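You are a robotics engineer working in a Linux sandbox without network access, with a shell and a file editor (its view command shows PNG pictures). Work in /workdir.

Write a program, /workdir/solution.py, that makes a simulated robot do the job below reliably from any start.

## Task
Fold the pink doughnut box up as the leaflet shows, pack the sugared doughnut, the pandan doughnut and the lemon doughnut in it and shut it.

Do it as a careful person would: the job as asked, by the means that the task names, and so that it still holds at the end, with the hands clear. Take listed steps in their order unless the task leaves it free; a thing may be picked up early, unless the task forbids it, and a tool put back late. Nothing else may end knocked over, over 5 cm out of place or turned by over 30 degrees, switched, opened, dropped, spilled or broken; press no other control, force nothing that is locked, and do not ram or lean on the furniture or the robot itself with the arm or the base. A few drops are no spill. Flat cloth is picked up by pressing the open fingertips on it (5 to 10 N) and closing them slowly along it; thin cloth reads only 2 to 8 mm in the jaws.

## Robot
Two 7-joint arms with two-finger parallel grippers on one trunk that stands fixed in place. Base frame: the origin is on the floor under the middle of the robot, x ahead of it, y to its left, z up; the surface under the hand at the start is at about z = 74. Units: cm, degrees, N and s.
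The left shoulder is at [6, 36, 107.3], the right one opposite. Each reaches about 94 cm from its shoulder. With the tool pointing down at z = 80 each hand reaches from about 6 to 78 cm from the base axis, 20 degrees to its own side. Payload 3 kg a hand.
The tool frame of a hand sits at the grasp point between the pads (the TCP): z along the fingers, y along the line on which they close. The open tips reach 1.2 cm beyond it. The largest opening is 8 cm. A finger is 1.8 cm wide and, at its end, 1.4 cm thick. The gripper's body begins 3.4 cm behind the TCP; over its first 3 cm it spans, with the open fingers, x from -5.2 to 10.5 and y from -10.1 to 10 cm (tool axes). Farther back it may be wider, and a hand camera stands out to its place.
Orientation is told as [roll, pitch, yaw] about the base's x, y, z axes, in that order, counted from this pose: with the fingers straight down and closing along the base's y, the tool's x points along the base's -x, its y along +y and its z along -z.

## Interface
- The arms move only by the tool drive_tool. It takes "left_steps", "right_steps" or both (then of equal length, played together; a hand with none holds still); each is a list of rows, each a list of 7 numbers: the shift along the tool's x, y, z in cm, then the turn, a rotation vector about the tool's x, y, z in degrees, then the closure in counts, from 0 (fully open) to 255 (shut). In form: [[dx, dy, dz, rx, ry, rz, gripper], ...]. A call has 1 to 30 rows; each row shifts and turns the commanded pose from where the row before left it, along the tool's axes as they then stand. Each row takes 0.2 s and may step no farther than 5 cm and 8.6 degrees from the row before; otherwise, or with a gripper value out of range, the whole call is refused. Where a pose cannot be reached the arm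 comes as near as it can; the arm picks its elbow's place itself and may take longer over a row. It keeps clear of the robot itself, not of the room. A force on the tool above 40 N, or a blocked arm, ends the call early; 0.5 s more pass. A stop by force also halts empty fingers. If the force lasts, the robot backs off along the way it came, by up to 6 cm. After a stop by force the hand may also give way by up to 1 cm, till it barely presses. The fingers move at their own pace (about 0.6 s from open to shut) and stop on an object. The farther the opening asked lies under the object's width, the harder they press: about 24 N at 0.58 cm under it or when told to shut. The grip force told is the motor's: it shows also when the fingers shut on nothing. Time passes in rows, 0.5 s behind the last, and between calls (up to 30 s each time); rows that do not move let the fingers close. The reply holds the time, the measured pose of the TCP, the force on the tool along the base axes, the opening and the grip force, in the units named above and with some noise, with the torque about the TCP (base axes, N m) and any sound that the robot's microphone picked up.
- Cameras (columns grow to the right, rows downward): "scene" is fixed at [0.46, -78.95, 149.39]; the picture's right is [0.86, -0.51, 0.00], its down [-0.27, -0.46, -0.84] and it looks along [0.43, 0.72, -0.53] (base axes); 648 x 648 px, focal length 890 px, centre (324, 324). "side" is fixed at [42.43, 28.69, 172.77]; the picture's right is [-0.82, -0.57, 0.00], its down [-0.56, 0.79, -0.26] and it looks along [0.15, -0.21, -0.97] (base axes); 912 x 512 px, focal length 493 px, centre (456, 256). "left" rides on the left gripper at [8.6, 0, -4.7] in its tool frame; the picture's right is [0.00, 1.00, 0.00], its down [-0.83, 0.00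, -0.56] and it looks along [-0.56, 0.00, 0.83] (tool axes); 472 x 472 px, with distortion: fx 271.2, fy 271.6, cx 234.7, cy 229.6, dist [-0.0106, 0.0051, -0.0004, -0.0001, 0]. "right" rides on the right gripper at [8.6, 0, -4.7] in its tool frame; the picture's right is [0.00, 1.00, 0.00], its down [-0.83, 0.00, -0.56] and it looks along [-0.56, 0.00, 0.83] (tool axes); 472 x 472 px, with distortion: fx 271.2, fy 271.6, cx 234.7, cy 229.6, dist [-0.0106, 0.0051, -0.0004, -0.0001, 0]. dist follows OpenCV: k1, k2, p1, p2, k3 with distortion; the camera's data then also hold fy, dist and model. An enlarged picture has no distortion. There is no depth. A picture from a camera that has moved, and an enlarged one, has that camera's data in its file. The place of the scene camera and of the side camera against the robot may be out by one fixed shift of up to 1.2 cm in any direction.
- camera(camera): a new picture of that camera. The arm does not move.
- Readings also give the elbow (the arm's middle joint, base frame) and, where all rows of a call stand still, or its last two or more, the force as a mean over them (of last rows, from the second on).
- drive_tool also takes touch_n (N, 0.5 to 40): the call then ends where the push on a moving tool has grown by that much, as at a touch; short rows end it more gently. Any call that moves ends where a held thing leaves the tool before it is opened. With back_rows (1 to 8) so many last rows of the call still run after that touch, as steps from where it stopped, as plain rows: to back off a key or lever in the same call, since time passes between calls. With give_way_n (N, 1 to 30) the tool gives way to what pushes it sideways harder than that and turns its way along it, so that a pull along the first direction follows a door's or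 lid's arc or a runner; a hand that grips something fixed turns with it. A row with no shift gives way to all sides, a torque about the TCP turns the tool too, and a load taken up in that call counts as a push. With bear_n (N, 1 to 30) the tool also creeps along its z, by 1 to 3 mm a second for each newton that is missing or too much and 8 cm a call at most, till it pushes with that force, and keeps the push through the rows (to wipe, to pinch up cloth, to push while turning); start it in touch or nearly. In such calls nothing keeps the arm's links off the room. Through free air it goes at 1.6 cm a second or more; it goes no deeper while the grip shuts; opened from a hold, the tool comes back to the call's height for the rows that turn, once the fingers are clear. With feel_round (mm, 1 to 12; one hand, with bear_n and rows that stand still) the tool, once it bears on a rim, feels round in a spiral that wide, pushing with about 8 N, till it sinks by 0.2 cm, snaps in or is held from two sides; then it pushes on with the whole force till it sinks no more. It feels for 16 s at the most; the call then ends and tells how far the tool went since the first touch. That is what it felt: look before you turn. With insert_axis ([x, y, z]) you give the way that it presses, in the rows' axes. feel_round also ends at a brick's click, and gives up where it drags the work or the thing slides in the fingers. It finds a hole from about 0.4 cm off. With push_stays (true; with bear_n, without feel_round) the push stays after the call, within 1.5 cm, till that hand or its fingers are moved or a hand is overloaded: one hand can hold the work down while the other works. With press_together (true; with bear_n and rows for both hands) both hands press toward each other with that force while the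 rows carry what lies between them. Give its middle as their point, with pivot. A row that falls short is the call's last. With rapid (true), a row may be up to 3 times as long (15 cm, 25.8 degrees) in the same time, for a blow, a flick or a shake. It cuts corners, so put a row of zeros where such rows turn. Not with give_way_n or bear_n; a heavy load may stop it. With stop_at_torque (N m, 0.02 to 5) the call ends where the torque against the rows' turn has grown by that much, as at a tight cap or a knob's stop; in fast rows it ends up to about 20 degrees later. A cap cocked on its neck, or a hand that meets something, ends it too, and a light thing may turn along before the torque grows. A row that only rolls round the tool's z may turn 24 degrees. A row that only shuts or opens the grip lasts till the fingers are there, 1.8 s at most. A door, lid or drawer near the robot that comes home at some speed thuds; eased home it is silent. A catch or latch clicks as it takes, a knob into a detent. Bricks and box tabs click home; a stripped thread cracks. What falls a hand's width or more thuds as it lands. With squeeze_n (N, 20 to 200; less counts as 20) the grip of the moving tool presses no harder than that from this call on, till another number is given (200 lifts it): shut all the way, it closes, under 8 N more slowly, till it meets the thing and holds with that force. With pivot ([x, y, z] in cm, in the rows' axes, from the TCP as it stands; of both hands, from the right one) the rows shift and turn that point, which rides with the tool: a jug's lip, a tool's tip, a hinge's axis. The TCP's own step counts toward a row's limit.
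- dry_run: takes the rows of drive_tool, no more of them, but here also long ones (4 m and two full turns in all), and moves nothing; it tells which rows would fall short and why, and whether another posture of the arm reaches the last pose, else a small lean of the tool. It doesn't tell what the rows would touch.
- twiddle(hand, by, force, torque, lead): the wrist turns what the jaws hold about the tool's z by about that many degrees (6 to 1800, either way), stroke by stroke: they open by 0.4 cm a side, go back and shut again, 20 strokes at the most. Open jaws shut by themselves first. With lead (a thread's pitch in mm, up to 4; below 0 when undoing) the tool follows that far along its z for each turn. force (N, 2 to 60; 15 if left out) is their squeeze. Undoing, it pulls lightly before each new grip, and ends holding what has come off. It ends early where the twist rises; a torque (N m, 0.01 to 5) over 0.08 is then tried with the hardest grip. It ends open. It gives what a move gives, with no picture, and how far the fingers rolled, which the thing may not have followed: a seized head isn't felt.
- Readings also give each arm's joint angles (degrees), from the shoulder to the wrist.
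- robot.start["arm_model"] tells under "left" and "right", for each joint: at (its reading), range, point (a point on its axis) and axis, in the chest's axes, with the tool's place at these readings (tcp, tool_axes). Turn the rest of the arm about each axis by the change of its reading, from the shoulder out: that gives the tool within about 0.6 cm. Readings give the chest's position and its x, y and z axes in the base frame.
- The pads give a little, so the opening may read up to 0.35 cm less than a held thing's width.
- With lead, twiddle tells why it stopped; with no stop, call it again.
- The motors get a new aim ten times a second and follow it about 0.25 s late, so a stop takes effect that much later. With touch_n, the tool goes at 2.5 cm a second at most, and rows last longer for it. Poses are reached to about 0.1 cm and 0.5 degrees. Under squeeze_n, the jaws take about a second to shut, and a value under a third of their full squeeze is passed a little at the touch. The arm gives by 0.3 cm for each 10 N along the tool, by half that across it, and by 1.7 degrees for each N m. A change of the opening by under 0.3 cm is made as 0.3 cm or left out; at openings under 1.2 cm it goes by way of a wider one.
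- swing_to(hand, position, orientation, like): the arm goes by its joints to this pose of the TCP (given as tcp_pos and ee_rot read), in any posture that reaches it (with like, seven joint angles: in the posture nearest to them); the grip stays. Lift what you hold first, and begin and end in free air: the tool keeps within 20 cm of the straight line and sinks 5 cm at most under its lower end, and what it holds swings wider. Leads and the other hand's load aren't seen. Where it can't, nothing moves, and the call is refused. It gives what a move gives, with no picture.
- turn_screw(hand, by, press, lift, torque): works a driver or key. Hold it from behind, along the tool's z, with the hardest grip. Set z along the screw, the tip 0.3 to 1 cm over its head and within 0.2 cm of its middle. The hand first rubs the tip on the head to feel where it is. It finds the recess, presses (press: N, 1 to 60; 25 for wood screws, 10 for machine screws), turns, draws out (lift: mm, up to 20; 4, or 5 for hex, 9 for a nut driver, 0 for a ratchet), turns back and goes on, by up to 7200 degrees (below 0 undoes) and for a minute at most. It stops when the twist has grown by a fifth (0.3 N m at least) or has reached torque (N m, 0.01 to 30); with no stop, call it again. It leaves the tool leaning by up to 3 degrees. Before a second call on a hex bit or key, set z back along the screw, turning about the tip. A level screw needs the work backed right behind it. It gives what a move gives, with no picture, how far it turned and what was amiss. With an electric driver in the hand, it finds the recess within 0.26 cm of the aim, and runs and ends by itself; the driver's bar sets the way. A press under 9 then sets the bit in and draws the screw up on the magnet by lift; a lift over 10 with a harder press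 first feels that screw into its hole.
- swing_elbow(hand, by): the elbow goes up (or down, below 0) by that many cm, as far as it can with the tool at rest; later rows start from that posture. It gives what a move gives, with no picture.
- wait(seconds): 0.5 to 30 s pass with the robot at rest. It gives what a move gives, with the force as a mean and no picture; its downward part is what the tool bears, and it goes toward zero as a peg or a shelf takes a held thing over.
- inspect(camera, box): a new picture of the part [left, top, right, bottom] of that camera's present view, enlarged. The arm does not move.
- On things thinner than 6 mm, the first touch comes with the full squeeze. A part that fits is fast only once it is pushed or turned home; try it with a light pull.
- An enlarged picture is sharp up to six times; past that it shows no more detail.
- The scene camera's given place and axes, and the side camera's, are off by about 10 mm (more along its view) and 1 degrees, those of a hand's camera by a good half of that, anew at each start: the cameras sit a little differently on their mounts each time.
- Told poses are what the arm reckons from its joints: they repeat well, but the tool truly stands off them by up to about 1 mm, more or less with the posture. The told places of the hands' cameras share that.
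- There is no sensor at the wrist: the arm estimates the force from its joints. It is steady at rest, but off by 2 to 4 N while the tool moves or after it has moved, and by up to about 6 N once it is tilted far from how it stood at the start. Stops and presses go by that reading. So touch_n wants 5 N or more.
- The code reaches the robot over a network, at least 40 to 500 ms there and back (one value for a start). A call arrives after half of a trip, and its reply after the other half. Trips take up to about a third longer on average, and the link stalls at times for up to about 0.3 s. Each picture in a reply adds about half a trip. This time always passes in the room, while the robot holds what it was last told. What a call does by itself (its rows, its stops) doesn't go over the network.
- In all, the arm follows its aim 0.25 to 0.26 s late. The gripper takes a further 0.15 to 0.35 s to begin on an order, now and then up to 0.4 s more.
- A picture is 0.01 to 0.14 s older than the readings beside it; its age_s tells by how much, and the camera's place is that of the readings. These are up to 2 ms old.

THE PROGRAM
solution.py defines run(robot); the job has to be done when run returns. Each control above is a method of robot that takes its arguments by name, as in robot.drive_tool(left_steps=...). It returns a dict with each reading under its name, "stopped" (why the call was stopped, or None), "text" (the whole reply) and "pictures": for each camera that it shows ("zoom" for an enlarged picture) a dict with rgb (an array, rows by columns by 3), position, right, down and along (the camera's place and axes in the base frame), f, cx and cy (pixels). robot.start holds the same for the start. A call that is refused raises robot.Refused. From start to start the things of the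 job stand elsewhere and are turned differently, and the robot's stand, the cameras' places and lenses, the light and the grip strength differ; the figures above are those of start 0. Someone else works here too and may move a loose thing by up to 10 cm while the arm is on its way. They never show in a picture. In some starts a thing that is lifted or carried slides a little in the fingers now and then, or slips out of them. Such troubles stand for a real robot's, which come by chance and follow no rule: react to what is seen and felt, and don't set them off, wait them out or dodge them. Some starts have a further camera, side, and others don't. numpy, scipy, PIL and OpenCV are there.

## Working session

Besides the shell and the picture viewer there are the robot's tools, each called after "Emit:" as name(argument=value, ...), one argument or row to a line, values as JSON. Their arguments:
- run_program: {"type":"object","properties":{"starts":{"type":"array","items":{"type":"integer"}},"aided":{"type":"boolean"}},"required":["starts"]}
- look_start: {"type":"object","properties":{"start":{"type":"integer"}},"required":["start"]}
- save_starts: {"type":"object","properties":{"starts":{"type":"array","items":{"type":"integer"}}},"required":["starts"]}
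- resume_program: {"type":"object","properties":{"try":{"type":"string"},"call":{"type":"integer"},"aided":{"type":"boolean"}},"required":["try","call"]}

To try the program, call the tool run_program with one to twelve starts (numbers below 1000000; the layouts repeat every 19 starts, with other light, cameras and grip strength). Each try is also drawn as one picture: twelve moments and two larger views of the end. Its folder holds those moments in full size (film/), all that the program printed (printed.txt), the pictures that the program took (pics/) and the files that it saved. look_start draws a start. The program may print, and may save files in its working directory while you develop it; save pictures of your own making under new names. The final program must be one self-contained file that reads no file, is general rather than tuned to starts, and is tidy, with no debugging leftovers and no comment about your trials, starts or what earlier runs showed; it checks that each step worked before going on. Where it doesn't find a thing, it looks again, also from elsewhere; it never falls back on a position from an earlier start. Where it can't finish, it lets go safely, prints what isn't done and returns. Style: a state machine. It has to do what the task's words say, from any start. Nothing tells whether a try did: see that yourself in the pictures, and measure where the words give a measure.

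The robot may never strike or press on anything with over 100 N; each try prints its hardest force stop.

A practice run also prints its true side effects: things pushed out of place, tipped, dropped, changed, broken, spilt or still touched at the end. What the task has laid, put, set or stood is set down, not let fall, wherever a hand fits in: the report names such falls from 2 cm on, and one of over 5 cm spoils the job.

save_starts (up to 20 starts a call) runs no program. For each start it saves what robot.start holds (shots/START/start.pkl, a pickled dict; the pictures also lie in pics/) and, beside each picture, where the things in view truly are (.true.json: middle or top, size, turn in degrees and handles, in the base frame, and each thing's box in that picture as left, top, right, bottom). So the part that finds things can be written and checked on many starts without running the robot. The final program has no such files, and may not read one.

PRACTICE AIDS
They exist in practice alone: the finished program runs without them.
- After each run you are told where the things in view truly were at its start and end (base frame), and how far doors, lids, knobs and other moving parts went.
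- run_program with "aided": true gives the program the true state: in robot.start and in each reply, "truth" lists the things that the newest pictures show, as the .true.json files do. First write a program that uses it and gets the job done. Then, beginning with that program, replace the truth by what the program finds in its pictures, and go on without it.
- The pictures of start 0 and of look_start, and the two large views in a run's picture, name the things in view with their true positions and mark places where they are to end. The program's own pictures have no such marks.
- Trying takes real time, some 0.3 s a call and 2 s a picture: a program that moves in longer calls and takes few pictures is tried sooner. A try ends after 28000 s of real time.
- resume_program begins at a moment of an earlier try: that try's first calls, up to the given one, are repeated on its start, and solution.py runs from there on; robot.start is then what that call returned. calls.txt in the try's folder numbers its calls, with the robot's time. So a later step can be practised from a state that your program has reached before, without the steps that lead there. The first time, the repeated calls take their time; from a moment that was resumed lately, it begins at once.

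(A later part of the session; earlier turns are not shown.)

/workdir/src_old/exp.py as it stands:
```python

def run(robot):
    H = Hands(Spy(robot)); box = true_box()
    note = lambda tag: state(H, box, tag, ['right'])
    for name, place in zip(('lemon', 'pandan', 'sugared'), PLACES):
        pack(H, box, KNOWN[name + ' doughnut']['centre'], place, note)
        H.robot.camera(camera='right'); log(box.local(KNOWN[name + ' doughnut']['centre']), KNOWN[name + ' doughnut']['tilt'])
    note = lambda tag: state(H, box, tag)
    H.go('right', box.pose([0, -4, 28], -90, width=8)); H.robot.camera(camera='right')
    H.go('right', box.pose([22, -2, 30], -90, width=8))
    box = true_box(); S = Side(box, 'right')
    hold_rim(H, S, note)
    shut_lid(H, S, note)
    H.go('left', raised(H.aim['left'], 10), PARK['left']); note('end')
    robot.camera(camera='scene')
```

```bash
cd /workdir; ls; ls src src_old; wc -l src/*.py; cat build.sh; cat lg
```

```text
__pycache__
build.sh
clear.py
fake.py
lg
lib0.py
lib1.py
mont.py
ortho.py
pics
rect.py
runs
shots
solution.py
src
src_old
start0
src:
aided.py
core.py
dev.py
exp.py
job.py
moves.py
steps.py

src_old:
core.py
dev.py
exp.py
steps.py
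   21 src/aided.py
  170 src/core.py
   52 src/dev.py
    7 src/exp.py
  298 src/job.py
  307 src/moves.py
  330 src/steps.py
 1185 total
#!/bin/bash
cd /workdir/src && cat "$@" > ../solution.py && python3 -m py_compile ../solution.py
#!/bin/bash
cut -c1-${1:-200} $(ls -d /workdir/runs/* | tail -1)/log.txt
```

```bash
cd /workdir; cat src/core.py; cat src/aided.py
```

```text
import re
import numpy as np
import cv2
from collections import namedtuple
from scipy.optimize import least_squares
from scipy.spatial.transform import Rotation

# ---------------------------------------------------------------- geometry
UP = np.array([0., 0., 1.])
DOWNWARD = np.diag([-1., 1., -1.])
SIDE = {'left': -1, 'right': 1}
OTHER = {'left': 'right', 'right': 'left'}
Pose = namedtuple('Pose', 'p R width', defaults=[None])


class Trouble(Exception):
    """A step did not work."""


def sin(a):
    return np.sin(np.radians(a))


def cos(a):
    return np.cos(np.radians(a))


def unit(v):
    v = np.asarray(v, float)
    return v / np.linalg.norm(v)


def about(axis, angle):
    return Rotation.from_rotvec(unit(axis) * np.radians(angle)).as_matrix()


def wrap(a):
    return (a + 180) % 360 - 180


def ramp(a, *knots):
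    """Interpolates between knots given as a0, value0, a1, value1, ..."""
    return float(np.interp(a, knots[0::2], knots[1::2]))


def raised(pose, by):
    return pose._replace(p=pose.p + UP * by)


def turned(pose, axis, angle, centre):
    Q = about(axis, angle)
    return Pose(centre + Q @ (pose.p - centre), Q @ pose.R, pose.width)


class Frame:
    """A level frame that stands on the table."""

    def __init__(self, origin, yaw):
        self.o, self.yaw, self.R = np.array(origin, float), float(yaw), about(UP, yaw)

    def world(self, p):
        return self.o + np.asarray(p, float) @ self.R.T

    def local(self, p):
        return (np.asarray(p, float) - self.o) @ self.R

    def child(self, x, y, yaw=0):
        return Frame(self.world([x, y, 0]), self.yaw + yaw)

    def pose(self, p, camera, lean=0, toward=None, at=(0, 0, 0), width=None):
        """The tool pose that has its point `at` on p. Upright, the hand has its camera on the
        bearing `camera`; from there it leans by `lean` to the bearing `toward`."""
        toward = camera if toward is None else toward
        R = self.R @ about([-sin(toward), cos(toward), 0], lean) @ about(UP, camera - 180) @ DOWNWARD
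        return Pose(self.world(p) - R @ np.asarray(at, float), R, width)


class End:
    """The box's frame as the hand that works at one end has it: x points out of that end, y to the lid."""

    def __init__(self, box, hand):
        self.box, self.hand, self.other, self.k = box, hand, OTHER[hand], SIDE[hand]

    def bearing(self, b):
        return b if self.k > 0 else 180 - b

    def pose(self, p, camera, lean=0, toward=None, at=(0, 0, 0), width=None):
        toward = camera if toward is None else toward
        return self.box.pose([self.k * p[0], p[1], p[2]], self.bearing(camera), lean, self.bearing(toward),
                             (at[0], self.k * at[1], at[2]), width)


# ---------------------------------------------------------------- motion
class Hands:
    """Drives both tools through poses in the base frame and keeps track of their aims."""

    def __init__(self, robot):
        self.robot, self.reply, self.heard = robot, robot.start, 0
        self.closure = {h: self.counts(self.width(h)) for h in SIDE}
        self.aim = {h: self.pose(h) for h in SIDE}

    @staticmethod
    def counts(width):
        return int(round(255 * (1 - np.clip(width, 0, 8) / 8)))

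    def pose(self, hand):
        R = Rotation.from_euler('xyz', self.reply[hand + '_ee_rot'], degrees=True).as_matrix()
        return Pose(np.array(self.reply[hand + '_tcp_pos'], float), R @ DOWNWARD)

    def force(self, hand):
        return np.array(self.reply[hand + '_wrist_force'], float)

    def width(self, hand):
        return float(self.reply[hand + '_grip_width'])

    def cut(self, ways, step, turn):
        """Cuts the ways into poses one row apart, in step with each other."""
        legs = max(len(w) for w in ways.values())
        ways = {h: [self.aim[h]] + list(w) + [w[-1]] * (legs - len(w)) for h, w in ways.items()}
        poses = {h: [] for h in ways}
        for i in range(legs):
            shift = {h: w[i + 1].p - w[i].p for h, w in ways.items()}
            spin = {h: Rotation.from_matrix(w[i].R.T @ w[i + 1].R).as_rotvec() for h, w in ways.items()}
            n = max(max(np.linalg.norm(shift[h]) / step, np.degrees(np.linalg.norm(spin[h])) / turn) for h in ways)
            n = max(1, int(np.ceil(n - 1e-6)))
            for h, w in ways.items():
                poses[h] += [Pose(w[i].p + shift[h] * k / n, w[i].R @ Rotation.from_rotvec(spin[h] * k / n).as_matrix(),
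                                  w[i + 1].width) for k in range(1, n + 1)]
        return poses

    def rows(self, hand, poses):
        rows, last, closure = [], self.aim[hand], self.closure[hand]
        for pose in poses:
            closure = closure if pose.width is None else self.counts(pose.width)
            spin = Rotation.from_matrix(last.R.T @ pose.R).as_rotvec(degrees=True)
            rows.append([*map(float, last.R.T @ (pose.p - last.p)), *map(float, spin), closure])
            last = pose
        return rows

    def move(self, ways, step=4.5, turn=8., **options):
        """Follows the ways. Card that springs out of the jaws ends a call; the rest is then driven anew."""
        poses = self.cut(ways, step, turn)
        while any(poses.values()):
            rows = {h: self.rows(h, p[:30]) for h, p in poses.items()}
            self.reply = self.robot.drive_tool(**{h + '_steps': r for h, r in rows.items()}, **options)
            self.heard += self.reply['text'].count('click')
            stopped, short = self.reply['stopped'], 'short' in self.reply['text']
            done = int(re.search(r'row (\d+)', stopped).group(1)) if stopped and 'row ' in stopped else 30
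            for h, r in rows.items():
                self.closure[h], self.aim[h] = r[:done][-1][6], poses[h][:done][-1]._replace(width=None)
            poses = {h: p[done:] for h, p in poses.items()}
            if stopped or short:
                meant, self.aim = self.aim, {h: self.pose(h) for h in SIDE}
                if short or 'held thing' not in stopped:
                    raise Trouble(stopped or 'a pose is out of reach')
                poses = self.cut({h: [meant[h]] + poses.get(h, []) for h in SIDE}, step, turn)

    def reaches(self, ways):
        """Tells whether the arms could follow the ways; nothing moves."""
        rows = {h + '_steps': self.rows(h, p) for h, p in self.cut(ways, 400, 180).items()}
        return 'short' not in self.robot.dry_run(**rows)['text']

    def go(self, hand, *poses, **options):
        self.move({hand: poses}, **options)

    def shifted(self, hand, by, width=None):
        return Pose(self.aim[hand].p + np.asarray(by, float), self.aim[hand].R, width)

    def wait(self, seconds):
        self.reply = self.robot.wait(seconds=seconds)


# ---------------------------------------------------------------- aided eyes (development only)
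TABLE, HALF = 74., .125
from collections import Counter
EDGES = [30,24,25.5,25,23.5,29,30,29,24.5,40,35,33.5,24.5,25.5,29,29.5,25,30.5,30.5]
BLANKS = [(52.3,26.1,-143),(45.2,28.8,-116),(40,4.5,-85),(46.8,15.1,-56),(41.5,20.3,-73),(43.1,25.9,-90),(51.3,22.4,-108),(53.9,27.4,-67),(47.8,19.6,-115),(59.2,24.7,-126),(54.4,26,-108),(55.9,30.4,-14),(43.5,17.6,-135),(43.2,23.1,-99),(47.8,14,-30),(48.1,13.5,-71),(44.9,26.6,-117),(44.7,18.7,-126),(50.6,24.2,-56)]
NAMES = ['front', 'back', 'lid', 'tuck'] + [h + ' ' + p for h in SIDE for p in ('front ear', 'back ear', 'outer', 'top', 'inner', 'wing')]
class Eyes:
    def __init__(s, robot, H):
        s.robot, s.H, s.box, s.angles, s.loose = robot, H, None, {n: 0. for n in NAMES}, ()
    def views(s):
        return [s.robot.camera(camera=h) for h in SIDE]
    def look(s, *free):
        s.views(); s.box = true_box(); s.angles.update(true_angles())
    def find_blank(s, views):
        s.box = true_box(); return True
    def study(s, views):
        s.box = true_box()
        i = np.argmin([np.hypot(*(s.box.o[:2] - b[:2])) + abs(s.box.yaw - b[2]) for b in BLANKS]); s.far = EDGES[i] + 49
        s.doughnuts = np.array([KNOWN[n + ' doughnut']['centre'] for n in ('sugared', 'pandan', 'lemon')])
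```

```bash
cd /workdir; cat src/moves.py
```

```text
# ---------------------------------------------------------------- hand movements on the card
TIP, FLANK, FINGER = 1.25, .88, 1.38    # a fingertip: its reach past the TCP, half its width, its thickness


def underside(r, a):
    """The point at radius r on the outer face of a panel that stands at angle a, in its hinge's frame."""
    return [r * cos(a) + HALF * sin(a), 0, HALF + r * sin(a) - HALF * cos(a)]


def pusher(hinge, reach, a, lean, overlap):
    """Shut fingers behind a panel of that reach: its edge lies on their flank, later their tip on its face."""
    if a < 90 - lean:
        return hinge.pose(underside(reach, a), 0, lean, at=(-FLANK, 0, TIP - overlap), width=0)
    return hinge.pose(underside(reach - overlap, a), 0, lean, at=(-FLANK, 0, TIP), width=0)


def presser(box, x, y, bearing, height):
    """Open fingers with the lower edges of their tips at that height over the flat card."""
    return box.pose([x, y, 2 * HALF + height], bearing, 25, at=(FLANK, 0, TIP), width=8)


class Lift:
    """Walks the shut fingertips down the cut edge of a flat panel, corner by corner, till it lies on their flank."""
    STEP = .55
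    YAW, ROLL = np.degrees(np.arcsin([.2 / FINGER, STEP / 2 / FINGER]))

    def __init__(self, hinge, reach, push, more, leaned=1.8):
        self.hinge, self.reach, self.push, self.more, self.leaned = hinge, reach, push, more, leaned

    def corner(self, k, x, z, yaw, roll, lean=0, up=0):
        return self.hinge.pose([x, k * FINGER, z], yaw, np.hypot(roll, lean), np.degrees(np.arctan2(-roll, lean)),
                               at=(-FLANK, -k * FINGER, TIP - up), width=0)

    def ready(self):
        return self.corner(1, self.reach + 1, 2.5, self.YAW, 0)

    def walk(self, H, hand):
        far, near, top = self.reach + .6, self.reach - self.push, self.STEP + .2
        H.go(hand, self.corner(1, far, .4, self.YAW, 0), step=.4)
        H.go(hand, self.corner(1, far, -.03, self.YAW, 0), self.corner(1, near, -.03, self.YAW, 0), step=.15)
        H.go(hand, self.corner(1, near - self.more / 3, top, self.YAW, self.ROLL),
             self.corner(1, near - self.more / 2, top, 0, self.ROLL),
             self.corner(-1, near - self.more, .2, -self.YAW, self.ROLL), step=.2, turn=3)

    def at(self, height, ease=0., overlap=STEP):
        x = np.sqrt(self.reach ** 2 - height ** 2) - self.push - self.more + ease
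        k = ramp(height, .7, 1, 1.4, 0)
        return self.corner(-1, x, height + .2, -self.YAW * k, self.ROLL * k,
                           ramp(height, .6, 0, self.leaned, 27), overlap)


HEIGHTS = (.8, 1, 1.2, 1.4, 1.6, 1.8, 2.2, 2.8, 3.4, 4, 5, 6, 7, 8.5, 10)


def lift_front(H, hand, hinge):
    """Raises the flat front wall and lets it down to where it rests."""
    lift = Lift(hinge, 6.5, .7, .3)
    H.go(hand, raised(lift.ready(), 18), lift.ready())
    lift.walk(H, hand)
    H.go(hand, *[lift.at(6.5 * sin(a), ramp(a, 25, 0, 45, .5), ramp(a, 25, .55, 60, 1.3))
                    for a in (6, 7.5, *range(9, 20, 2), 22, 25, 28, 31, *range(35, 61, 5))])
    H.go(hand, *[pusher(hinge, 6.5, a, 27, 1) for a in (50, 40, 30, 20)], step=1)


def crease_front(H, hand, hinge, first):
    """Bends the front wall far over and holds it there, so that it springs back to upright."""
    def way(a):
        return pusher(hinge, 6.5, a, ramp(a, 70, 27, 120, 15), 1.3)
    H.go(hand, *map(way, [*range(first, 148, 5), 150]), step=1)
    H.wait(60)
    H.go(hand, *map(way, range(145, 59, -10)), step=1.5)
    H.go(hand, H.shifted(hand, 20 * UP))


def fold_back(H, box, angle):
    """Raises back wall, lid and tuck flap as one sheet, and creases the back wall's hinge."""
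    reach = 23.35

    def hinge(a):
        return box.child(ramp(a, 66, 4.5, 100, -1), 5.65, 90)

    def rising(a):
        return pusher(hinge(a), reach - ramp(a, 30, .6, 70, .2), a, 27, ramp(a, 35, .55, 55, 1.2, 64, 1.2, 75, 3))

    def way(a):
        radius = ramp(a, 95, 20, 110, 17, 120, 12, 128, 8, 134, 5.5)
        return pusher(hinge(a), reach, a, ramp(a, 120, 27, 140, 18), reach - radius)
    first = int(np.clip(angle - 10, 5, 80))
    if angle < 8:
        lift, first = Lift(hinge(0), reach, .5, .25), 30
        H.go('left', raised(lift.ready(), 20), raised(lift.ready(), 8), lift.ready())
        lift.walk(H, 'left')
        H.go('left', *map(lift.at, HEIGHTS))
    else:
        beyond = pusher(hinge(first), reach + 2.5, first, 27, .5)
        H.go('left', raised(beyond, 24 - reach * sin(first)), beyond, rising(first))
    H.go('left', *map(rising, [*range(first, 75, 5), 75]), step=1.5)
    H.go('left', *map(way, [*range(80, 96, 5), *range(100, 121, 4), *range(122, 151, 2)]), step=1.5)
    H.wait(60)
    H.go('left', *map(way, [*range(146, 99, -4), 90, 80, 70]), step=2.5)
    H.go('left', raised(way(70), 12))


def front_grip(E, firm, y=-5.7, z=0., width=0):
    """On the front wall: in its middle to tow the box, or near the other end to hold it firmly."""
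    x, height, lean = (-5.5, 4.7, 20) if firm else (0, 4.2, 0)
    return E.pose([x, y, height + z], 180, lean, width=width)


def pinch_front(H, E, firm):
    """The hand of the other end takes the front wall; for a firm hold it then presses it down."""
    z = .35 * firm
    H.go(E.other, front_grip(E, firm, -7.5, 5, 7), front_grip(E, firm, -7.2, z, 7), front_grip(E, firm, z=z, width=5),
         front_grip(E, firm, z=z), step=1.5)
    H.go(E.other, front_grip(E, firm, z=z), front_grip(E, firm), step=.2)
    if not .1 < H.width(E.other) < .7:
        raise Trouble('the front wall is not in the jaws')


def rim_press(E, height):
    return E.pose([-10.95, 0, 6.77 + height], 180, 38, at=(.7 - FLANK, 0, TIP), width=8)


def fold_front_ear(H, E):
    """The back of one open finger sweeps the ear far in and holds it there."""
    def way(e):
        touch = np.array([10.5, -5.65]) + 3.4 * np.array([cos(e), sin(e)]) + HALF * np.array([sin(e), -cos(e)])
        return E.pose([*touch, 3.7], -90, at=(-FLANK * np.clip(cos(e) * 3, -1, 1), ramp(e, 0, 4.7, 20, 6.2), 0), width=8)
    H.go(E.hand, E.pose([26, -8, 22], -90, width=8), raised(way(-35), 5))
    H.go(E.hand, way(-35), step=2)
    H.go(E.hand, *map(way, range(-20, 151, 10)), step=1)
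    H.wait(20)
    H.go(E.hand, *map(way, range(140, 49, -10)), step=1.5)
    H.go(E.hand, E.pose([26, -5, 12], -90, width=8))


def level(E, x, y, z, width=0):
    """A hand that lies almost level and points in from the end, under the lid's wing."""
    return E.pose([x, y, z], 180, 69, 0, width=width)


def lay_hand(H, E):
    H.go(E.hand, E.pose([26, 0, 16], -90, width=0), E.pose([26, 4, 12], -135, 35, 0), level(E, 21, 10, 6))


def stand_hand(H, E):
    H.go(E.hand, E.pose([26, 0, 12], -135, 35, 0), E.pose([28, 0, 16], -90))


def fold_back_ear(H, E):
    def way(e):
        r = 4.4 / cos(min(e, 0) / 2) if e < 10 else ramp(e, 10, 4.4, 60, 3.9, 120, 2.8)
        touch = np.array([10.5, 5.65]) + r * np.array([cos(e), -sin(e)]) + HALF * np.array([sin(e), cos(e)])
        return E.pose([*touch, 4.1], 180, 69, 0, at=(FLANK, -FINGER * np.clip(cos(e) * 2, -1, 1), TIP), width=0)
    lay_hand(H, E)
    H.go(E.hand, way(-45), step=1.5)
    H.go(E.hand, *map(way, [*range(-30, 91, 10), *range(95, 156, 5)]), step=1)
    H.wait(20)
    H.go(E.hand, *map(way, range(145, 49, -10)), step=1.5)
    H.go(E.hand, level(E, 21, 2, 6))
    stand_hand(H, E)


def erect_back(H, E):
    """Pushes the sagging back wall upright, so that its ear lies where the side wall will wrap it."""
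    lay_hand(H, E)
    H.go(E.hand, level(E, 17, 11.5, 4.5, 3), level(E, 10, 11.5, 4.5, 3), step=2)
    H.go(E.hand, level(E, 10, 8.3, 4.5, 3), step=.5)
    H.go(E.hand, level(E, 10, 10, 4.5, 3), level(E, 21, 10, 6), step=2)
    stand_hand(H, E)


def lift_flap(H, E):
    """Raises the flat side flap and lets it down to where it rests."""
    reach, hinge = 13.58, E.box.child(E.k * 10.82, 0, E.bearing(0))
    lift = Lift(hinge, reach, .5, .25, 4.5)
    H.go(E.hand, raised(lift.ready(), 12), lift.ready())
    lift.walk(H, E.hand)
    H.go(E.hand, *map(lift.at, HEIGHTS[:-3]))
    H.go(E.hand, *[pusher(hinge, reach - ramp(a, 30, .6, 70, .2), a, 27, ramp(a, 35, .55, 55, 1.2))
                   for a in range(30, 71, 5)], step=1.5)
    H.wait(15)
    H.go(E.hand, *[pusher(hinge, reach, a, 27, 1.5) for a in range(60, 29, -10)], step=1.5)
    H.go(E.hand, E.pose([27, 0, 8], 0, 20), E.pose([30, 0, 12], -90, width=8))


def roll_flap(H, E):
    """One open finger stands the flap up and rolls its inner wall over the ears; then the jaws clamp
    the double wall and push its tabs down into their slots."""
    def pose(x, z, lean=0, at=(0, 0, 0), width=8):
        return turned(E.pose([x, -.8, z], -90, lean, 0, at, width), E.box.R[:, 0], 8, E.box.world([0, -.8, z]))

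    def rising(a):
        x, _, z = underside(13.4, a)
        return pose(10.82 + x, z, ramp(a, 30, 0, 60, 20), (0, 4 + FINGER, TIP - 1.6))

    def rolling(a, width=8):
        x, _, z = underside(ramp(a, 110, 4.6, 180, 4, 210, 3.4), a)
        return pose(10.35 + x, ramp(a, 180, 7, 230, 6.55) + z, ramp(a, 130, 20, 200, 0),
                    (0, width / 2 + ramp(a, 150, FINGER, 190, 0), TIP), width)

    def clamp(x, z, width):
        H.go(E.hand, pose(x, z, width=width), step=.4)
        H.wait(.5)
    H.go(E.hand, pose(25.5, 6.6, 0, (0, 4 + FINGER, TIP - 1.6)), rising(29), step=2)
    H.go(E.hand, *map(rising, range(35, 86, 5)), step=1)
    H.go(E.hand, *map(rolling, range(110, 201, 10)), step=1)
    H.go(E.hand, *[rolling(200, w) for w in (7.5, 7, 6.5, 6, 5.5, 5, 4.5, 4.1)], step=1)
    for stage in ((9.05, 4, 3.8), (9.6, 3.8, 2.6), (10.1, 3.9, 1.5), (10.4, 4, 0)):
        clamp(*stage)
    jammed, heard = H.width(E.hand) > 1.3, H.heard
    if not jammed:
        for stage in ((10.4, 4, .9), (10.4, 3, .9), (10.4, 3, 2.2)):
            clamp(*stage)
    H.go(E.hand, H.shifted(E.hand, 0, 3), pose(10.4, 9, width=3), E.pose([24, -3, 14], -90))
    if jammed or H.heard == heard:
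        raise Trouble('the tabs have not clicked home')


def fold_wing(H, E):
    """The jaws come in level, bend the wing far in and squeeze it toward the lid."""
    def way(e):
        r = ramp(e, 60, 4.3, 120, 3.4)
        w = min(6.5, r * sin(e) + .3 + ramp(e, 110, 2.8, 156, 0)) if e > 90 else ramp(e, 30, 2, 70, 6.5)
        touch = [9.7 + r * cos(e) + HALF * sin(e), 5.9 - r * sin(e) + HALF * cos(e), 13.2]
        return E.pose(touch, 180, 80, 0, at=(FLANK, -w / 2 - ramp(e, 70, FINGER, 110, 0), TIP), width=w)
    H.go(E.hand, E.pose([28, 0, 18], -90, width=2), E.pose([26, 5, 17], -135, 40, 0), E.pose([21, 10.5, 13.4], 180, 80, 0))
    H.go(E.hand, way(-30), step=1.5)
    H.go(E.hand, *map(way, [*range(-20, 131, 10), 138, 146, 156]), step=1)
    H.wait(20)
    H.go(E.hand, *map(way, (140, 120, 100, 80)), step=1.5)
    H.go(E.hand, E.pose([21, 4, 13.4], 180, 80, 0), E.pose([26, 0, 17], -135, 40, 0), E.pose([28, 0, 18], -90))


def along(a):
    """The direction, in the box's frame, of a lid or tuck flap that has turned by a from upright."""
    return np.array([0, -sin(a), cos(a)])


def fold_tuck(H, E, lid, tuck):
    """Pinches the tuck flap and turns it far over while the lid bends back, which leaves the box wide open."""
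    def way(angles, r=4.7, width=0):
        p = np.array([4, 5.85, 6.63]) + 10.95 * along(angles[0]) + r * along(sum(angles))
        pose = E.pose(p, 0, sum(angles), -90, width=width)
        return turned(pose, pose.R[:, 1], -20, pose.p)
    first, bent = np.array([lid, tuck]), np.array([-65, 130])
    H.go(E.hand, way(first, 13, 7))
    H.go(E.hand, way(first, 4.7, 7), way(first), step=1.5)
    H.wait(.5)
    if not .1 < H.width(E.hand) < .7:
        raise Trouble('the tuck flap is not in the jaws')
    H.go(E.hand, *map(way, np.linspace(first, bent, 21)), step=1, turn=5)
    H.wait(20)
    H.go(E.hand, *map(way, np.linspace(bent, .6 * bent, 8)), step=1)
    H.go(E.hand, way(.6 * bent, 4.7, 5))
    H.go(E.hand, way(.6 * bent, 12, 5), E.pose([20, -2, 32], -45))


def shut_lid(H, E, lid, tuck):
    """One finger brings the lid over while the other bends the tuck flap in behind the front wall;
    then the first presses the lid home."""
    width, last, hinge = 5., 68, np.array([-3, 5.55, 6.63])

    def straddle(a, off=0):
        t = ramp(a, min(lid, -10), tuck, 0, 95, 30, 114, 56, 114, last, 104)
        touch = hinge + 10.95 * along(a) + 3 * along(a + t) + (HALF + off) * along(a + t - 90)
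        depth = HALF - (touch - hinge) @ along(a - 90)
        lean = max(-5, a - np.degrees(np.arccos(min(1, depth / width))))
        at = (0, width / 2 + ramp(a + t - lean, 75, FINGER, 105, 0), TIP)
        return E.pose(touch, 0, lean, -90, at, width), lean

    pose, leaned = straddle(last)
    radius = np.hypot(*(E.box.local(pose.p + pose.R @ [0, -E.k * width / 2, TIP]) - hinge)[1:])

    def press(a):
        touch = hinge + (radius + ramp(a, last, 0, 90, 1)) * along(a) + HALF * along(a - 90)
        return E.pose(touch, 0, ramp(a, last, leaned, 78, 2, 88, -5), -90, (0, -width / 2, TIP), width)
    H.go(E.hand, raised(straddle(lid, 2)[0], 8), straddle(lid, 1.5)[0])
    angles = [*np.arange(lid, 30, 4), *range(32, 46, 3), *range(48, last + 1, 2)]
    H.go(E.hand, *[straddle(a)[0] for a in angles if a >= lid], step=.7)
    H.go(E.hand, *map(press, (70, 72, 74, 76, 78, 82, 86, 88, 90, 92)), step=.5)
    H.wait(30)
    H.go(E.hand, raised(press(92), 1.5), step=.3)
    H.go(E.hand, raised(press(92), 14))


# ---------------------------------------------------------------- hand movements on the doughnuts
def holds_doughnut(H):
    """A light grip's force reads unevenly, so it is read up to three times."""
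    for _ in range(3):
        if H.reply['right_grip_force'] > .55:
            return True
        H.wait(.5)
    return False


def grip_doughnut(H, pose):
    """Narrows the jaws, a millimetre more at each go, till they just bear on the soft doughnut."""
    for width in (5.25, 5.15, 5.05, 4.95, 4.85):
        H.go('right', pose._replace(width=5.75))
        H.go('right', *[pose._replace(width=width)] * 3)
        H.wait(.5)
        if H.reply['right_grip_force'] > .8:
            return
    raise Trouble('there is no doughnut in the jaws')
```

```bash
cd /workdir; cat src/job.py; cat src/dev.py; cat src/exp.py
```

```text
# ---------------------------------------------------------------- the job
# What has to stay off the serving board in each place: (half length, front, back) in the box's frame.
FLAT_ZONE = ((25.5, -7, 7), (16.5, -8, 29))
FLAP_ZONE = ((27.5, -8.5, 8.5),)
BOX_ZONE = ((15, -6, 12),)
RIGHT_SHOULDER = (6, -36)
# Where the doughnuts go, in turn: x, y, the TCP's height and the hand's lean.
PLACES = ((0, 1.6, 3.85, 8), (-4.15, -1.9, 3.7, 0), (4.15, -1.9, 3.7, 0))


def clearance(box, zone, points):
    x, y, _ = box.local(points).T
    return min(np.hypot(np.maximum(abs(x) - half, 0), y - np.clip(y, front, back)).min() for half, front, back in zone)


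def apart(a, b):
    """How far the card of a box moves between two frames."""
    return np.linalg.norm(a.o - b.o) + abs(wrap(a.yaw - b.yaw)) / 4


class Job:
    """The state machine. A state acts, looks at what came of it and names the next state, or raises Trouble."""

    def __init__(self, robot):
        self.robot, self.H = robot, Hands(robot)
        self.eyes = Eyes(robot, self.H)
        self.grip = None

    @property
    def box(self):
        return self.eyes.box

    def run(self, state=('survey',)):
        failures = Counter()
        while state:
            try:
                if failures[state]:
                    self.recover()
                state = getattr(self, state[0])(*state[1:])
            except (Trouble, self.robot.Refused) as trouble:
                failures[state] += 1
                print(f'{" ".join(state)}: {trouble}')
                if failures[state] > 3:
                    return self.give_up(state)
        print('The box is folded, packed and shut.')

    def recover(self):
        self.withdraw()
        if self.box:
            self.eyes.look(*self.eyes.loose)

    def give_up(self, state):
        try:
            self.withdraw()
        except (Trouble, self.robot.Refused) as trouble:
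            print(f'The hands are not clear: {trouble}')
        print(f'Not done: {" ".join(state)} and all that comes after it.')

    # ------------------------------------------------------------ hands to and from the box
    def lookout(self, hand):
        """High over that end of the box, with the camera looking along it."""
        return End(Frame(self.box.o, -90), hand).pose([16, 0, 36], 0, width=8)

    def post(self, *hands):
        """Sends free hands up to their lookouts."""
        H = self.H
        H.move({h: [Pose(np.r_[H.aim[h].p[:2], max(H.aim[h].p[2], TABLE + 28)], H.aim[h].R), self.lookout(h)]
                for h in hands})

    def release(self):
        if self.grip:
            H, (kind, hand), self.grip = self.H, self.grip, None
            H.go(hand, H.shifted(hand, 0, max(3.5, H.width(hand))))
            H.go(hand, H.shifted(hand, 6 * UP))
            self.post(hand)

    def withdraw(self):
        """Takes both hands away from wherever they are."""
        H = self.H
        for hand in sorted(SIDE, key=lambda h: bool(self.grip) and h == self.grip[1]):
            if self.box and H.aim[hand].p[2] < TABLE + 27:
                pinching = .1 < H.width(hand) < 2 and H.reply[hand + '_grip_force'] > 5
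                H.go(hand, H.shifted(hand, 0, 3.5 if pinching else None))
                H.go(hand, H.shifted(hand, -8 * H.aim[hand].R[:, 2]), step=2)
                H.go(hand, Pose(np.r_[H.aim[hand].p[:2], TABLE + 30], DOWNWARD))
        self.grip = None
        if self.box:
            self.post(*SIDE)

    def approach(self, hand, way):
        """Brings a hand near along way(box), and again if the box has been moved in the meantime."""
        for _ in range(4):
            box = self.box
            self.H.go(hand, *way(box))
            self.eyes.look()
            if apart(box, self.box) < 1.2:
                return
            self.post(hand)
        raise Trouble('the box does not stay in its place')

    def hold(self, kind, hand):
        """Has the other hand hold the box, in one of three ways, for work at this hand's end."""
        H, holder = self.H, OTHER[hand]
        if self.grip != (kind, holder):
            self.release()
            if kind == 'rim':
                self.approach(holder, lambda box: [rim_press(End(box, hand), z) for z in (16, 3)])
                H.go(holder, rim_press(End(self.box, hand), 1.2))
                H.go(holder, rim_press(End(self.box, hand), -.95), step=.3)
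            else:
                self.approach(holder, lambda box: [front_grip(End(box, hand), kind == 'front', -7.5, z, 7) for z in (22, 6)])
                pinch_front(H, End(self.box, hand), kind == 'front')
                self.eyes.angles['front'] = 90
            self.grip = kind, holder
            self.eyes.look()
        return End(self.box, hand)

    def tow(self, x, y, yaw, zone):
        """Tows the box by its front wall to the first place left of (x, y) that it can reach clear of the board."""
        start, doughnuts = self.box, self.eyes.doughnuts
        needed = min(7.7, clearance(start, zone, doughnuts) - .2)
        yaw = start.yaw + wrap(yaw - start.yaw)
        for y in np.arange(y, y + 30, .5):
            goal, turn = Frame([x, y, TABLE], yaw), Frame([min(x, start.o[0]), y, TABLE], start.yaw)
            passed = [Frame(a.o + k * (b.o - a.o), a.yaw + k * (b.yaw - a.yaw))
                      for a, b in ((start, turn), (turn, goal)) for k in np.linspace(0, 1, 15)]
            if clearance(goal, zone, doughnuts) > 7.7 and all(clearance(f, zone, doughnuts) > needed for f in passed):
                break
        if apart(start, goal) > 3:
            self.hold('tow', 'right')
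            self.H.go('left', *[front_grip(End(f, 'right'), False) for f in (turn, goal)], step=1.5, turn=5)
            self.eyes.box = goal
            self.release()
            self.eyes.look()
            if apart(self.box, goal) > 3:
                raise Trouble('the box has not come along')

    def verify(self, least, **expected):
        """Looks at the panels that were just folded."""
        self.eyes.angles.update(expected)
        self.eyes.look(*expected)
        for panel in expected:
            if self.eyes.angles[panel] < least:
                raise Trouble(f'the panel "{panel}" stands at {self.eyes.angles[panel]:.0f} degrees')

    # ------------------------------------------------------------ the states
    def survey(self):
        H, eyes = self.H, self.eyes
        for y in (0, 14, -14):
            H.move({h: [Pose(np.array([33, 10 + y - 18 * SIDE[h], TABLE + 38]), DOWNWARD, 8)] for h in SIDE})
            views = eyes.views()
            if eyes.find_blank(views):
                break
        else:
            raise Trouble('the flat box is nowhere to be seen')
        middle = Frame(self.box.world([0, 5, 0]), -90)
        H.move({h: [End(middle, h).pose([16, -8, 25], -45)] for h in SIDE})
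        views += eyes.views()
        self.post(*SIDE)
        eyes.study(views + eyes.views())
        return 'front_wall',

    def front_wall(self):
        H, angle = self.H, self.eyes.angles['front']
        hand = 'right' if np.hypot(*(self.box.world([0, -20, 0])[:2] - RIGHT_SHOULDER)) < 78 else 'left'
        holder, k, bearing = OTHER[hand], SIDE[hand], 90 + 45 * SIDE[hand]
        self.approach(holder, lambda box: [presser(box, -2.5 * k, 3.8, bearing, z) for z in (20, 4)])
        box, hinge = self.box, self.box.child(3 * k, -5.65, -90)
        first = 25 if angle < 10 else int(angle) - 10
        if angle < 10:
            H.go(holder, presser(box, -2.5 * k, 3.8, bearing, 1))
            H.go(holder, presser(box, -2.5 * k, 3.8, bearing, -.55), step=.3)
            lift_front(H, hand, hinge)
        else:
            beyond = pusher(hinge, 9, min(first, 45), 27, 1.3)
            H.go(hand, raised(beyond, 16), beyond)
        H.go(holder, H.shifted(holder, 2 * UP), *[presser(box, -4 * k, 9.5, bearing, z) for z in (1.5, .6)])
        H.go(holder, presser(box, -4 * k, 9.5, bearing, -.7), step=.3)
        crease_front(H, hand, hinge, first)
        self.post(*SIDE)
        self.verify(72, front=84)
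        return 'turn_blank',

    def turn_blank(self):
        self.tow(self.eyes.far - 37, 16, -45, FLAT_ZONE)
        return 'back_wall',

    def back_wall(self):
        H = self.H
        self.approach('right', lambda box: [presser(box, 20, 0, 0, z) for z in (22, 4)])
        H.go('right', presser(self.box, 20, 0, 0, 1))
        H.go('right', presser(self.box, 20, 0, 0, -.7), step=.3)
        fold_back(H, self.box, self.eyes.angles['back'])
        self.post(*SIDE)
        self.verify(76, back=86)
        return 'square_blank',

    def square_blank(self):
        self.tow(min(51, self.eyes.far - 24), 20, -90, FLAP_ZONE)
        return 'ears', 'right'

    def ears(self, hand):
        E, angles = self.hold('front', hand), self.eyes.angles
        if angles[hand + ' front ear'] < 65:
            fold_front_ear(self.H, E)
        if angles[hand + ' back ear'] < 65:
            fold_back_ear(self.H, E)
        self.post(hand)
        self.verify(65, **{hand + ' front ear': 88, hand + ' back ear': 85})
        return ('ears', 'left') if hand == 'right' else ('raise_flap', 'left')

    def raise_flap(self, hand):
        E = self.hold('front', hand)
        if hand == 'left':
            erect_back(self.H, E)
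        lift_flap(self.H, E)
        self.post(hand)
        self.verify(22, **{hand + ' outer': 35})
        return 'side_wall', hand

    def side_wall(self, hand):
        E = self.hold('front', hand)
        self.H.go(hand, E.pose([30, 0, 24], -45), E.pose([30, 0, 12], -90))
        roll_flap(self.H, E)
        self.post(hand)
        self.eyes.angles.update({hand + ' ' + p: 90 for p in ('top', 'inner', 'front ear', 'back ear')}, back=90)
        self.verify(80, **{hand + ' outer': 90})
        return ('raise_flap', 'right') if hand == 'left' else ('bring_near',)

    def bring_near(self):
        if self.box.o[1] > 24:
            self.tow(min(50, self.eyes.far - 24), 20, -90, BOX_ZONE)
        return 'wing', 'right'

    def wing(self, hand):
        fold_wing(self.H, self.hold('front' if hand == 'right' else 'rim', hand))
        self.post(hand)
        self.verify(84, **{hand + ' wing': 92})
        return ('wing', 'left') if hand == 'right' else ('tuck',)

    def tuck(self):
        angles = self.eyes.angles
        fold_tuck(self.H, self.hold('rim', 'right'), angles['lid'], angles['tuck'])
        self.post('right')
        angles.update(lid=-36, tuck=77)
        self.release()
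        self.eyes.look('lid', 'tuck')
        if angles['tuck'] < 62 or angles['lid'] > -24:
            raise Trouble('the tuck flap is not creased or the lid is not wide open')
        return 'pack', '1'

    def pack(self, number):
        H, eyes = self.H, self.eyes
        x, y, z, lean = PLACES[int(number) - 1]
        spot = eyes.doughnuts[int(number) - 1]

        def take(height, width=None):
            return Frame(spot, -90).pose([0, 0, height], -90, lean, width=width)

        def put(y, z, width=None):
            return self.box.pose([x, y, z], -90, lean, width=width)
        H.go('right', Pose(np.r_[spot[:2] - [8, 0], TABLE + 26], DOWNWARD, 7.5))
        eyes.views()
        H.go('right', take(12)._replace(p=take(12).p - [4, 0, 0]))
        eyes.views()
        H.go('right', take(5))
        eyes.views()
        H.go('right', take(.8), step=2)
        grip_doughnut(H, take(.8))
        H.go('right', take(9), step=2)
        if not holds_doughnut(H):
            raise Trouble('the doughnut has slipped')
        front = min(y, -.5)
        H.go('right', put(front, 11.5), step=2.5)
        eyes.look()
        H.go('right', put(front, z + 2), put(min(y, .5), z + .5), put(y, z), step=1)
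        H.go('right', *[put(y, z, 5.8)] * 3)
        H.go('right', put(min(y, .5), z + 1), put(front, z + 4), put(front, 14, 7.5), step=2)
        H.go('right', self.box.pose([0, -6, 22], -90, width=8))
        eyes.views()
        return ('pack', str(int(number) + 1)) if int(number) < 3 else ('shut',)

    def shut(self):
        self.post('right')
        self.eyes.look('lid', 'tuck')
        angles = self.eyes.angles
        shut_lid(self.H, self.hold('rim', 'left'), angles['lid'], angles['tuck'])
        self.post('left')
        angles.update(lid=90, tuck=90)
        self.release()
        self.H.wait(20)
        self.verify(85, lid=90)


def run(robot):
    Job(robot).run()


# ---------------------------------------------------------------- development only
import sys, pickle, time
np.set_printoptions(precision=2, suppress=True, linewidth=200)
LOG = open('log.txt', 'w')
_print = print
def log(*a): _print(*a, file=LOG, flush=True)
def print(*a): _print(*a); log('PRINT', *a)
def panel_name(n):
    return n.replace('pink doughnut box ', '').replace('lid wing', 'wing').replace('wall top', 'top').replace(' wall', '').replace(' flap', '')
def short(n): return n.replace('right ', 'R').replace('left ', 'L').replace(' ear', 'E')
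KNOWN = {}; SHOTS = []; JOB = []
def true_box(z=74.):
    t = KNOWN['pink doughnut box']
    return Frame([t['centre'][0], t['centre'][1], z], t['yaw'])
def true_angles(): return {panel_name(n): t['now'] for n, t in KNOWN.items() if 'now' in t}
class Spy:
    def __init__(s, r):
        s.r = r; s.start = r.start; s.Refused = r.Refused; s.n = 0; s.last = {}; s.note(r.start); s.t0 = time.time()
    def note(s, rep):
        for t in rep.get('truth', []): KNOWN[t['name']] = dict(t, call=s.n)
    def __getattr__(s, k):
        f = getattr(s.r, k)
        def g(*a, **kw):
            rep = f(*a, **kw); s.n += 1; s.note(rep)
            names, fr = [], sys._getframe(1)
            while fr and fr.f_code.co_name != 'run':
                if fr.f_code.co_name not in ('go', 'move', 'wait', 'views', '<listcomp>'): names.append(fr.f_code.co_name)
                fr = fr.f_back
            tag = '/'.join(names[::-1][:3])
            if k == 'camera':
                SHOTS.append(dict(n=s.n, tag=tag, hand=kw['camera'], known={a: dict(b) for a, b in KNOWN.items()}, pose=tuple(JOB[0].H.pose(kw['camera']))[:2] if kw['camera'] in SIDE else None,
                                  cam={a: b for a, b in rep['pictures'][kw['camera']].items() if a != 'rgb'}))
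                pickle.dump(SHOTS, open('shots.pkl', 'wb'))
            if k in ('drive_tool', 'wait'): s.state(rep, tag, [h for h in SIDE if h + '_steps' in kw])
            odd = [l for l in rep['text'].split('\n') if k != 'dry_run' and ('short' in l or 'sound' in l or 'heard' in l or 'microphone' in l or l.startswith('stopped'))]
            if odd: log('   !', s.n, ' '.join(odd)[:200])
            return rep
        return g
    def state(s, rep, tag, hands):
        f = lambda v, k: ','.join(f'{x:.{k}f}' for x in v)
        F = JOB[0].box or Frame([0, 0, 0], 0); A = true_angles()
        ch = {n: a for n, a in A.items() if abs(a - s.last.get(n, 0)) >= 2}; s.last.update(ch)
        b = KNOWN.get('pink doughnut box')
        bs = f"box({f(F.local(b['centre']), 1)})y{wrap(b['yaw'] - F.yaw):.0f}" + (f"t{b['tilt']}" if b['tilt'] else '') + ('' if b['call'] == s.n else '?') if b else ''
        hs = ' '.join(f"{h[0].upper()}({f(F.local(rep[h + '_tcp_pos']), 1)})F({f(np.array(rep[h + '_wrist_force']) @ F.R, 0)})w{rep[h + '_grip_width']:.1f}J({f(rep[h + '_joint angles'], 0)})" for h in hands)
        log(f"{s.n} {tag} t{rep['clock']:.0f} {hs} {bs}", ' '.join(f'{short(n)}={a:.0f}' for n, a in sorted(ch.items())))
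def run(robot):
    spy = Spy(robot); job = Job(spy); JOB.append(job)
    job.run(*START(job)); log('real seconds', time.time() - spy.t0, 'cpu', time.process_time())
def START(job): return ()
def START(job):
    e = job.eyes; e.box = true_box(); e.far = 78
    e.angles.update({n: 90 for n in NAMES if n not in ('lid', 'tuck', 'left wing', 'right wing')})
    e.doughnuts = np.array([[41.5, -21.7, 76.3], [47.8, -15.5, 76.3], [54.1, -9.4, 76.3]])
    job.grip = 'front', 'left'; job.H.closure['left'] = 255
    job.post('right')
    return ('bring_near',),
```

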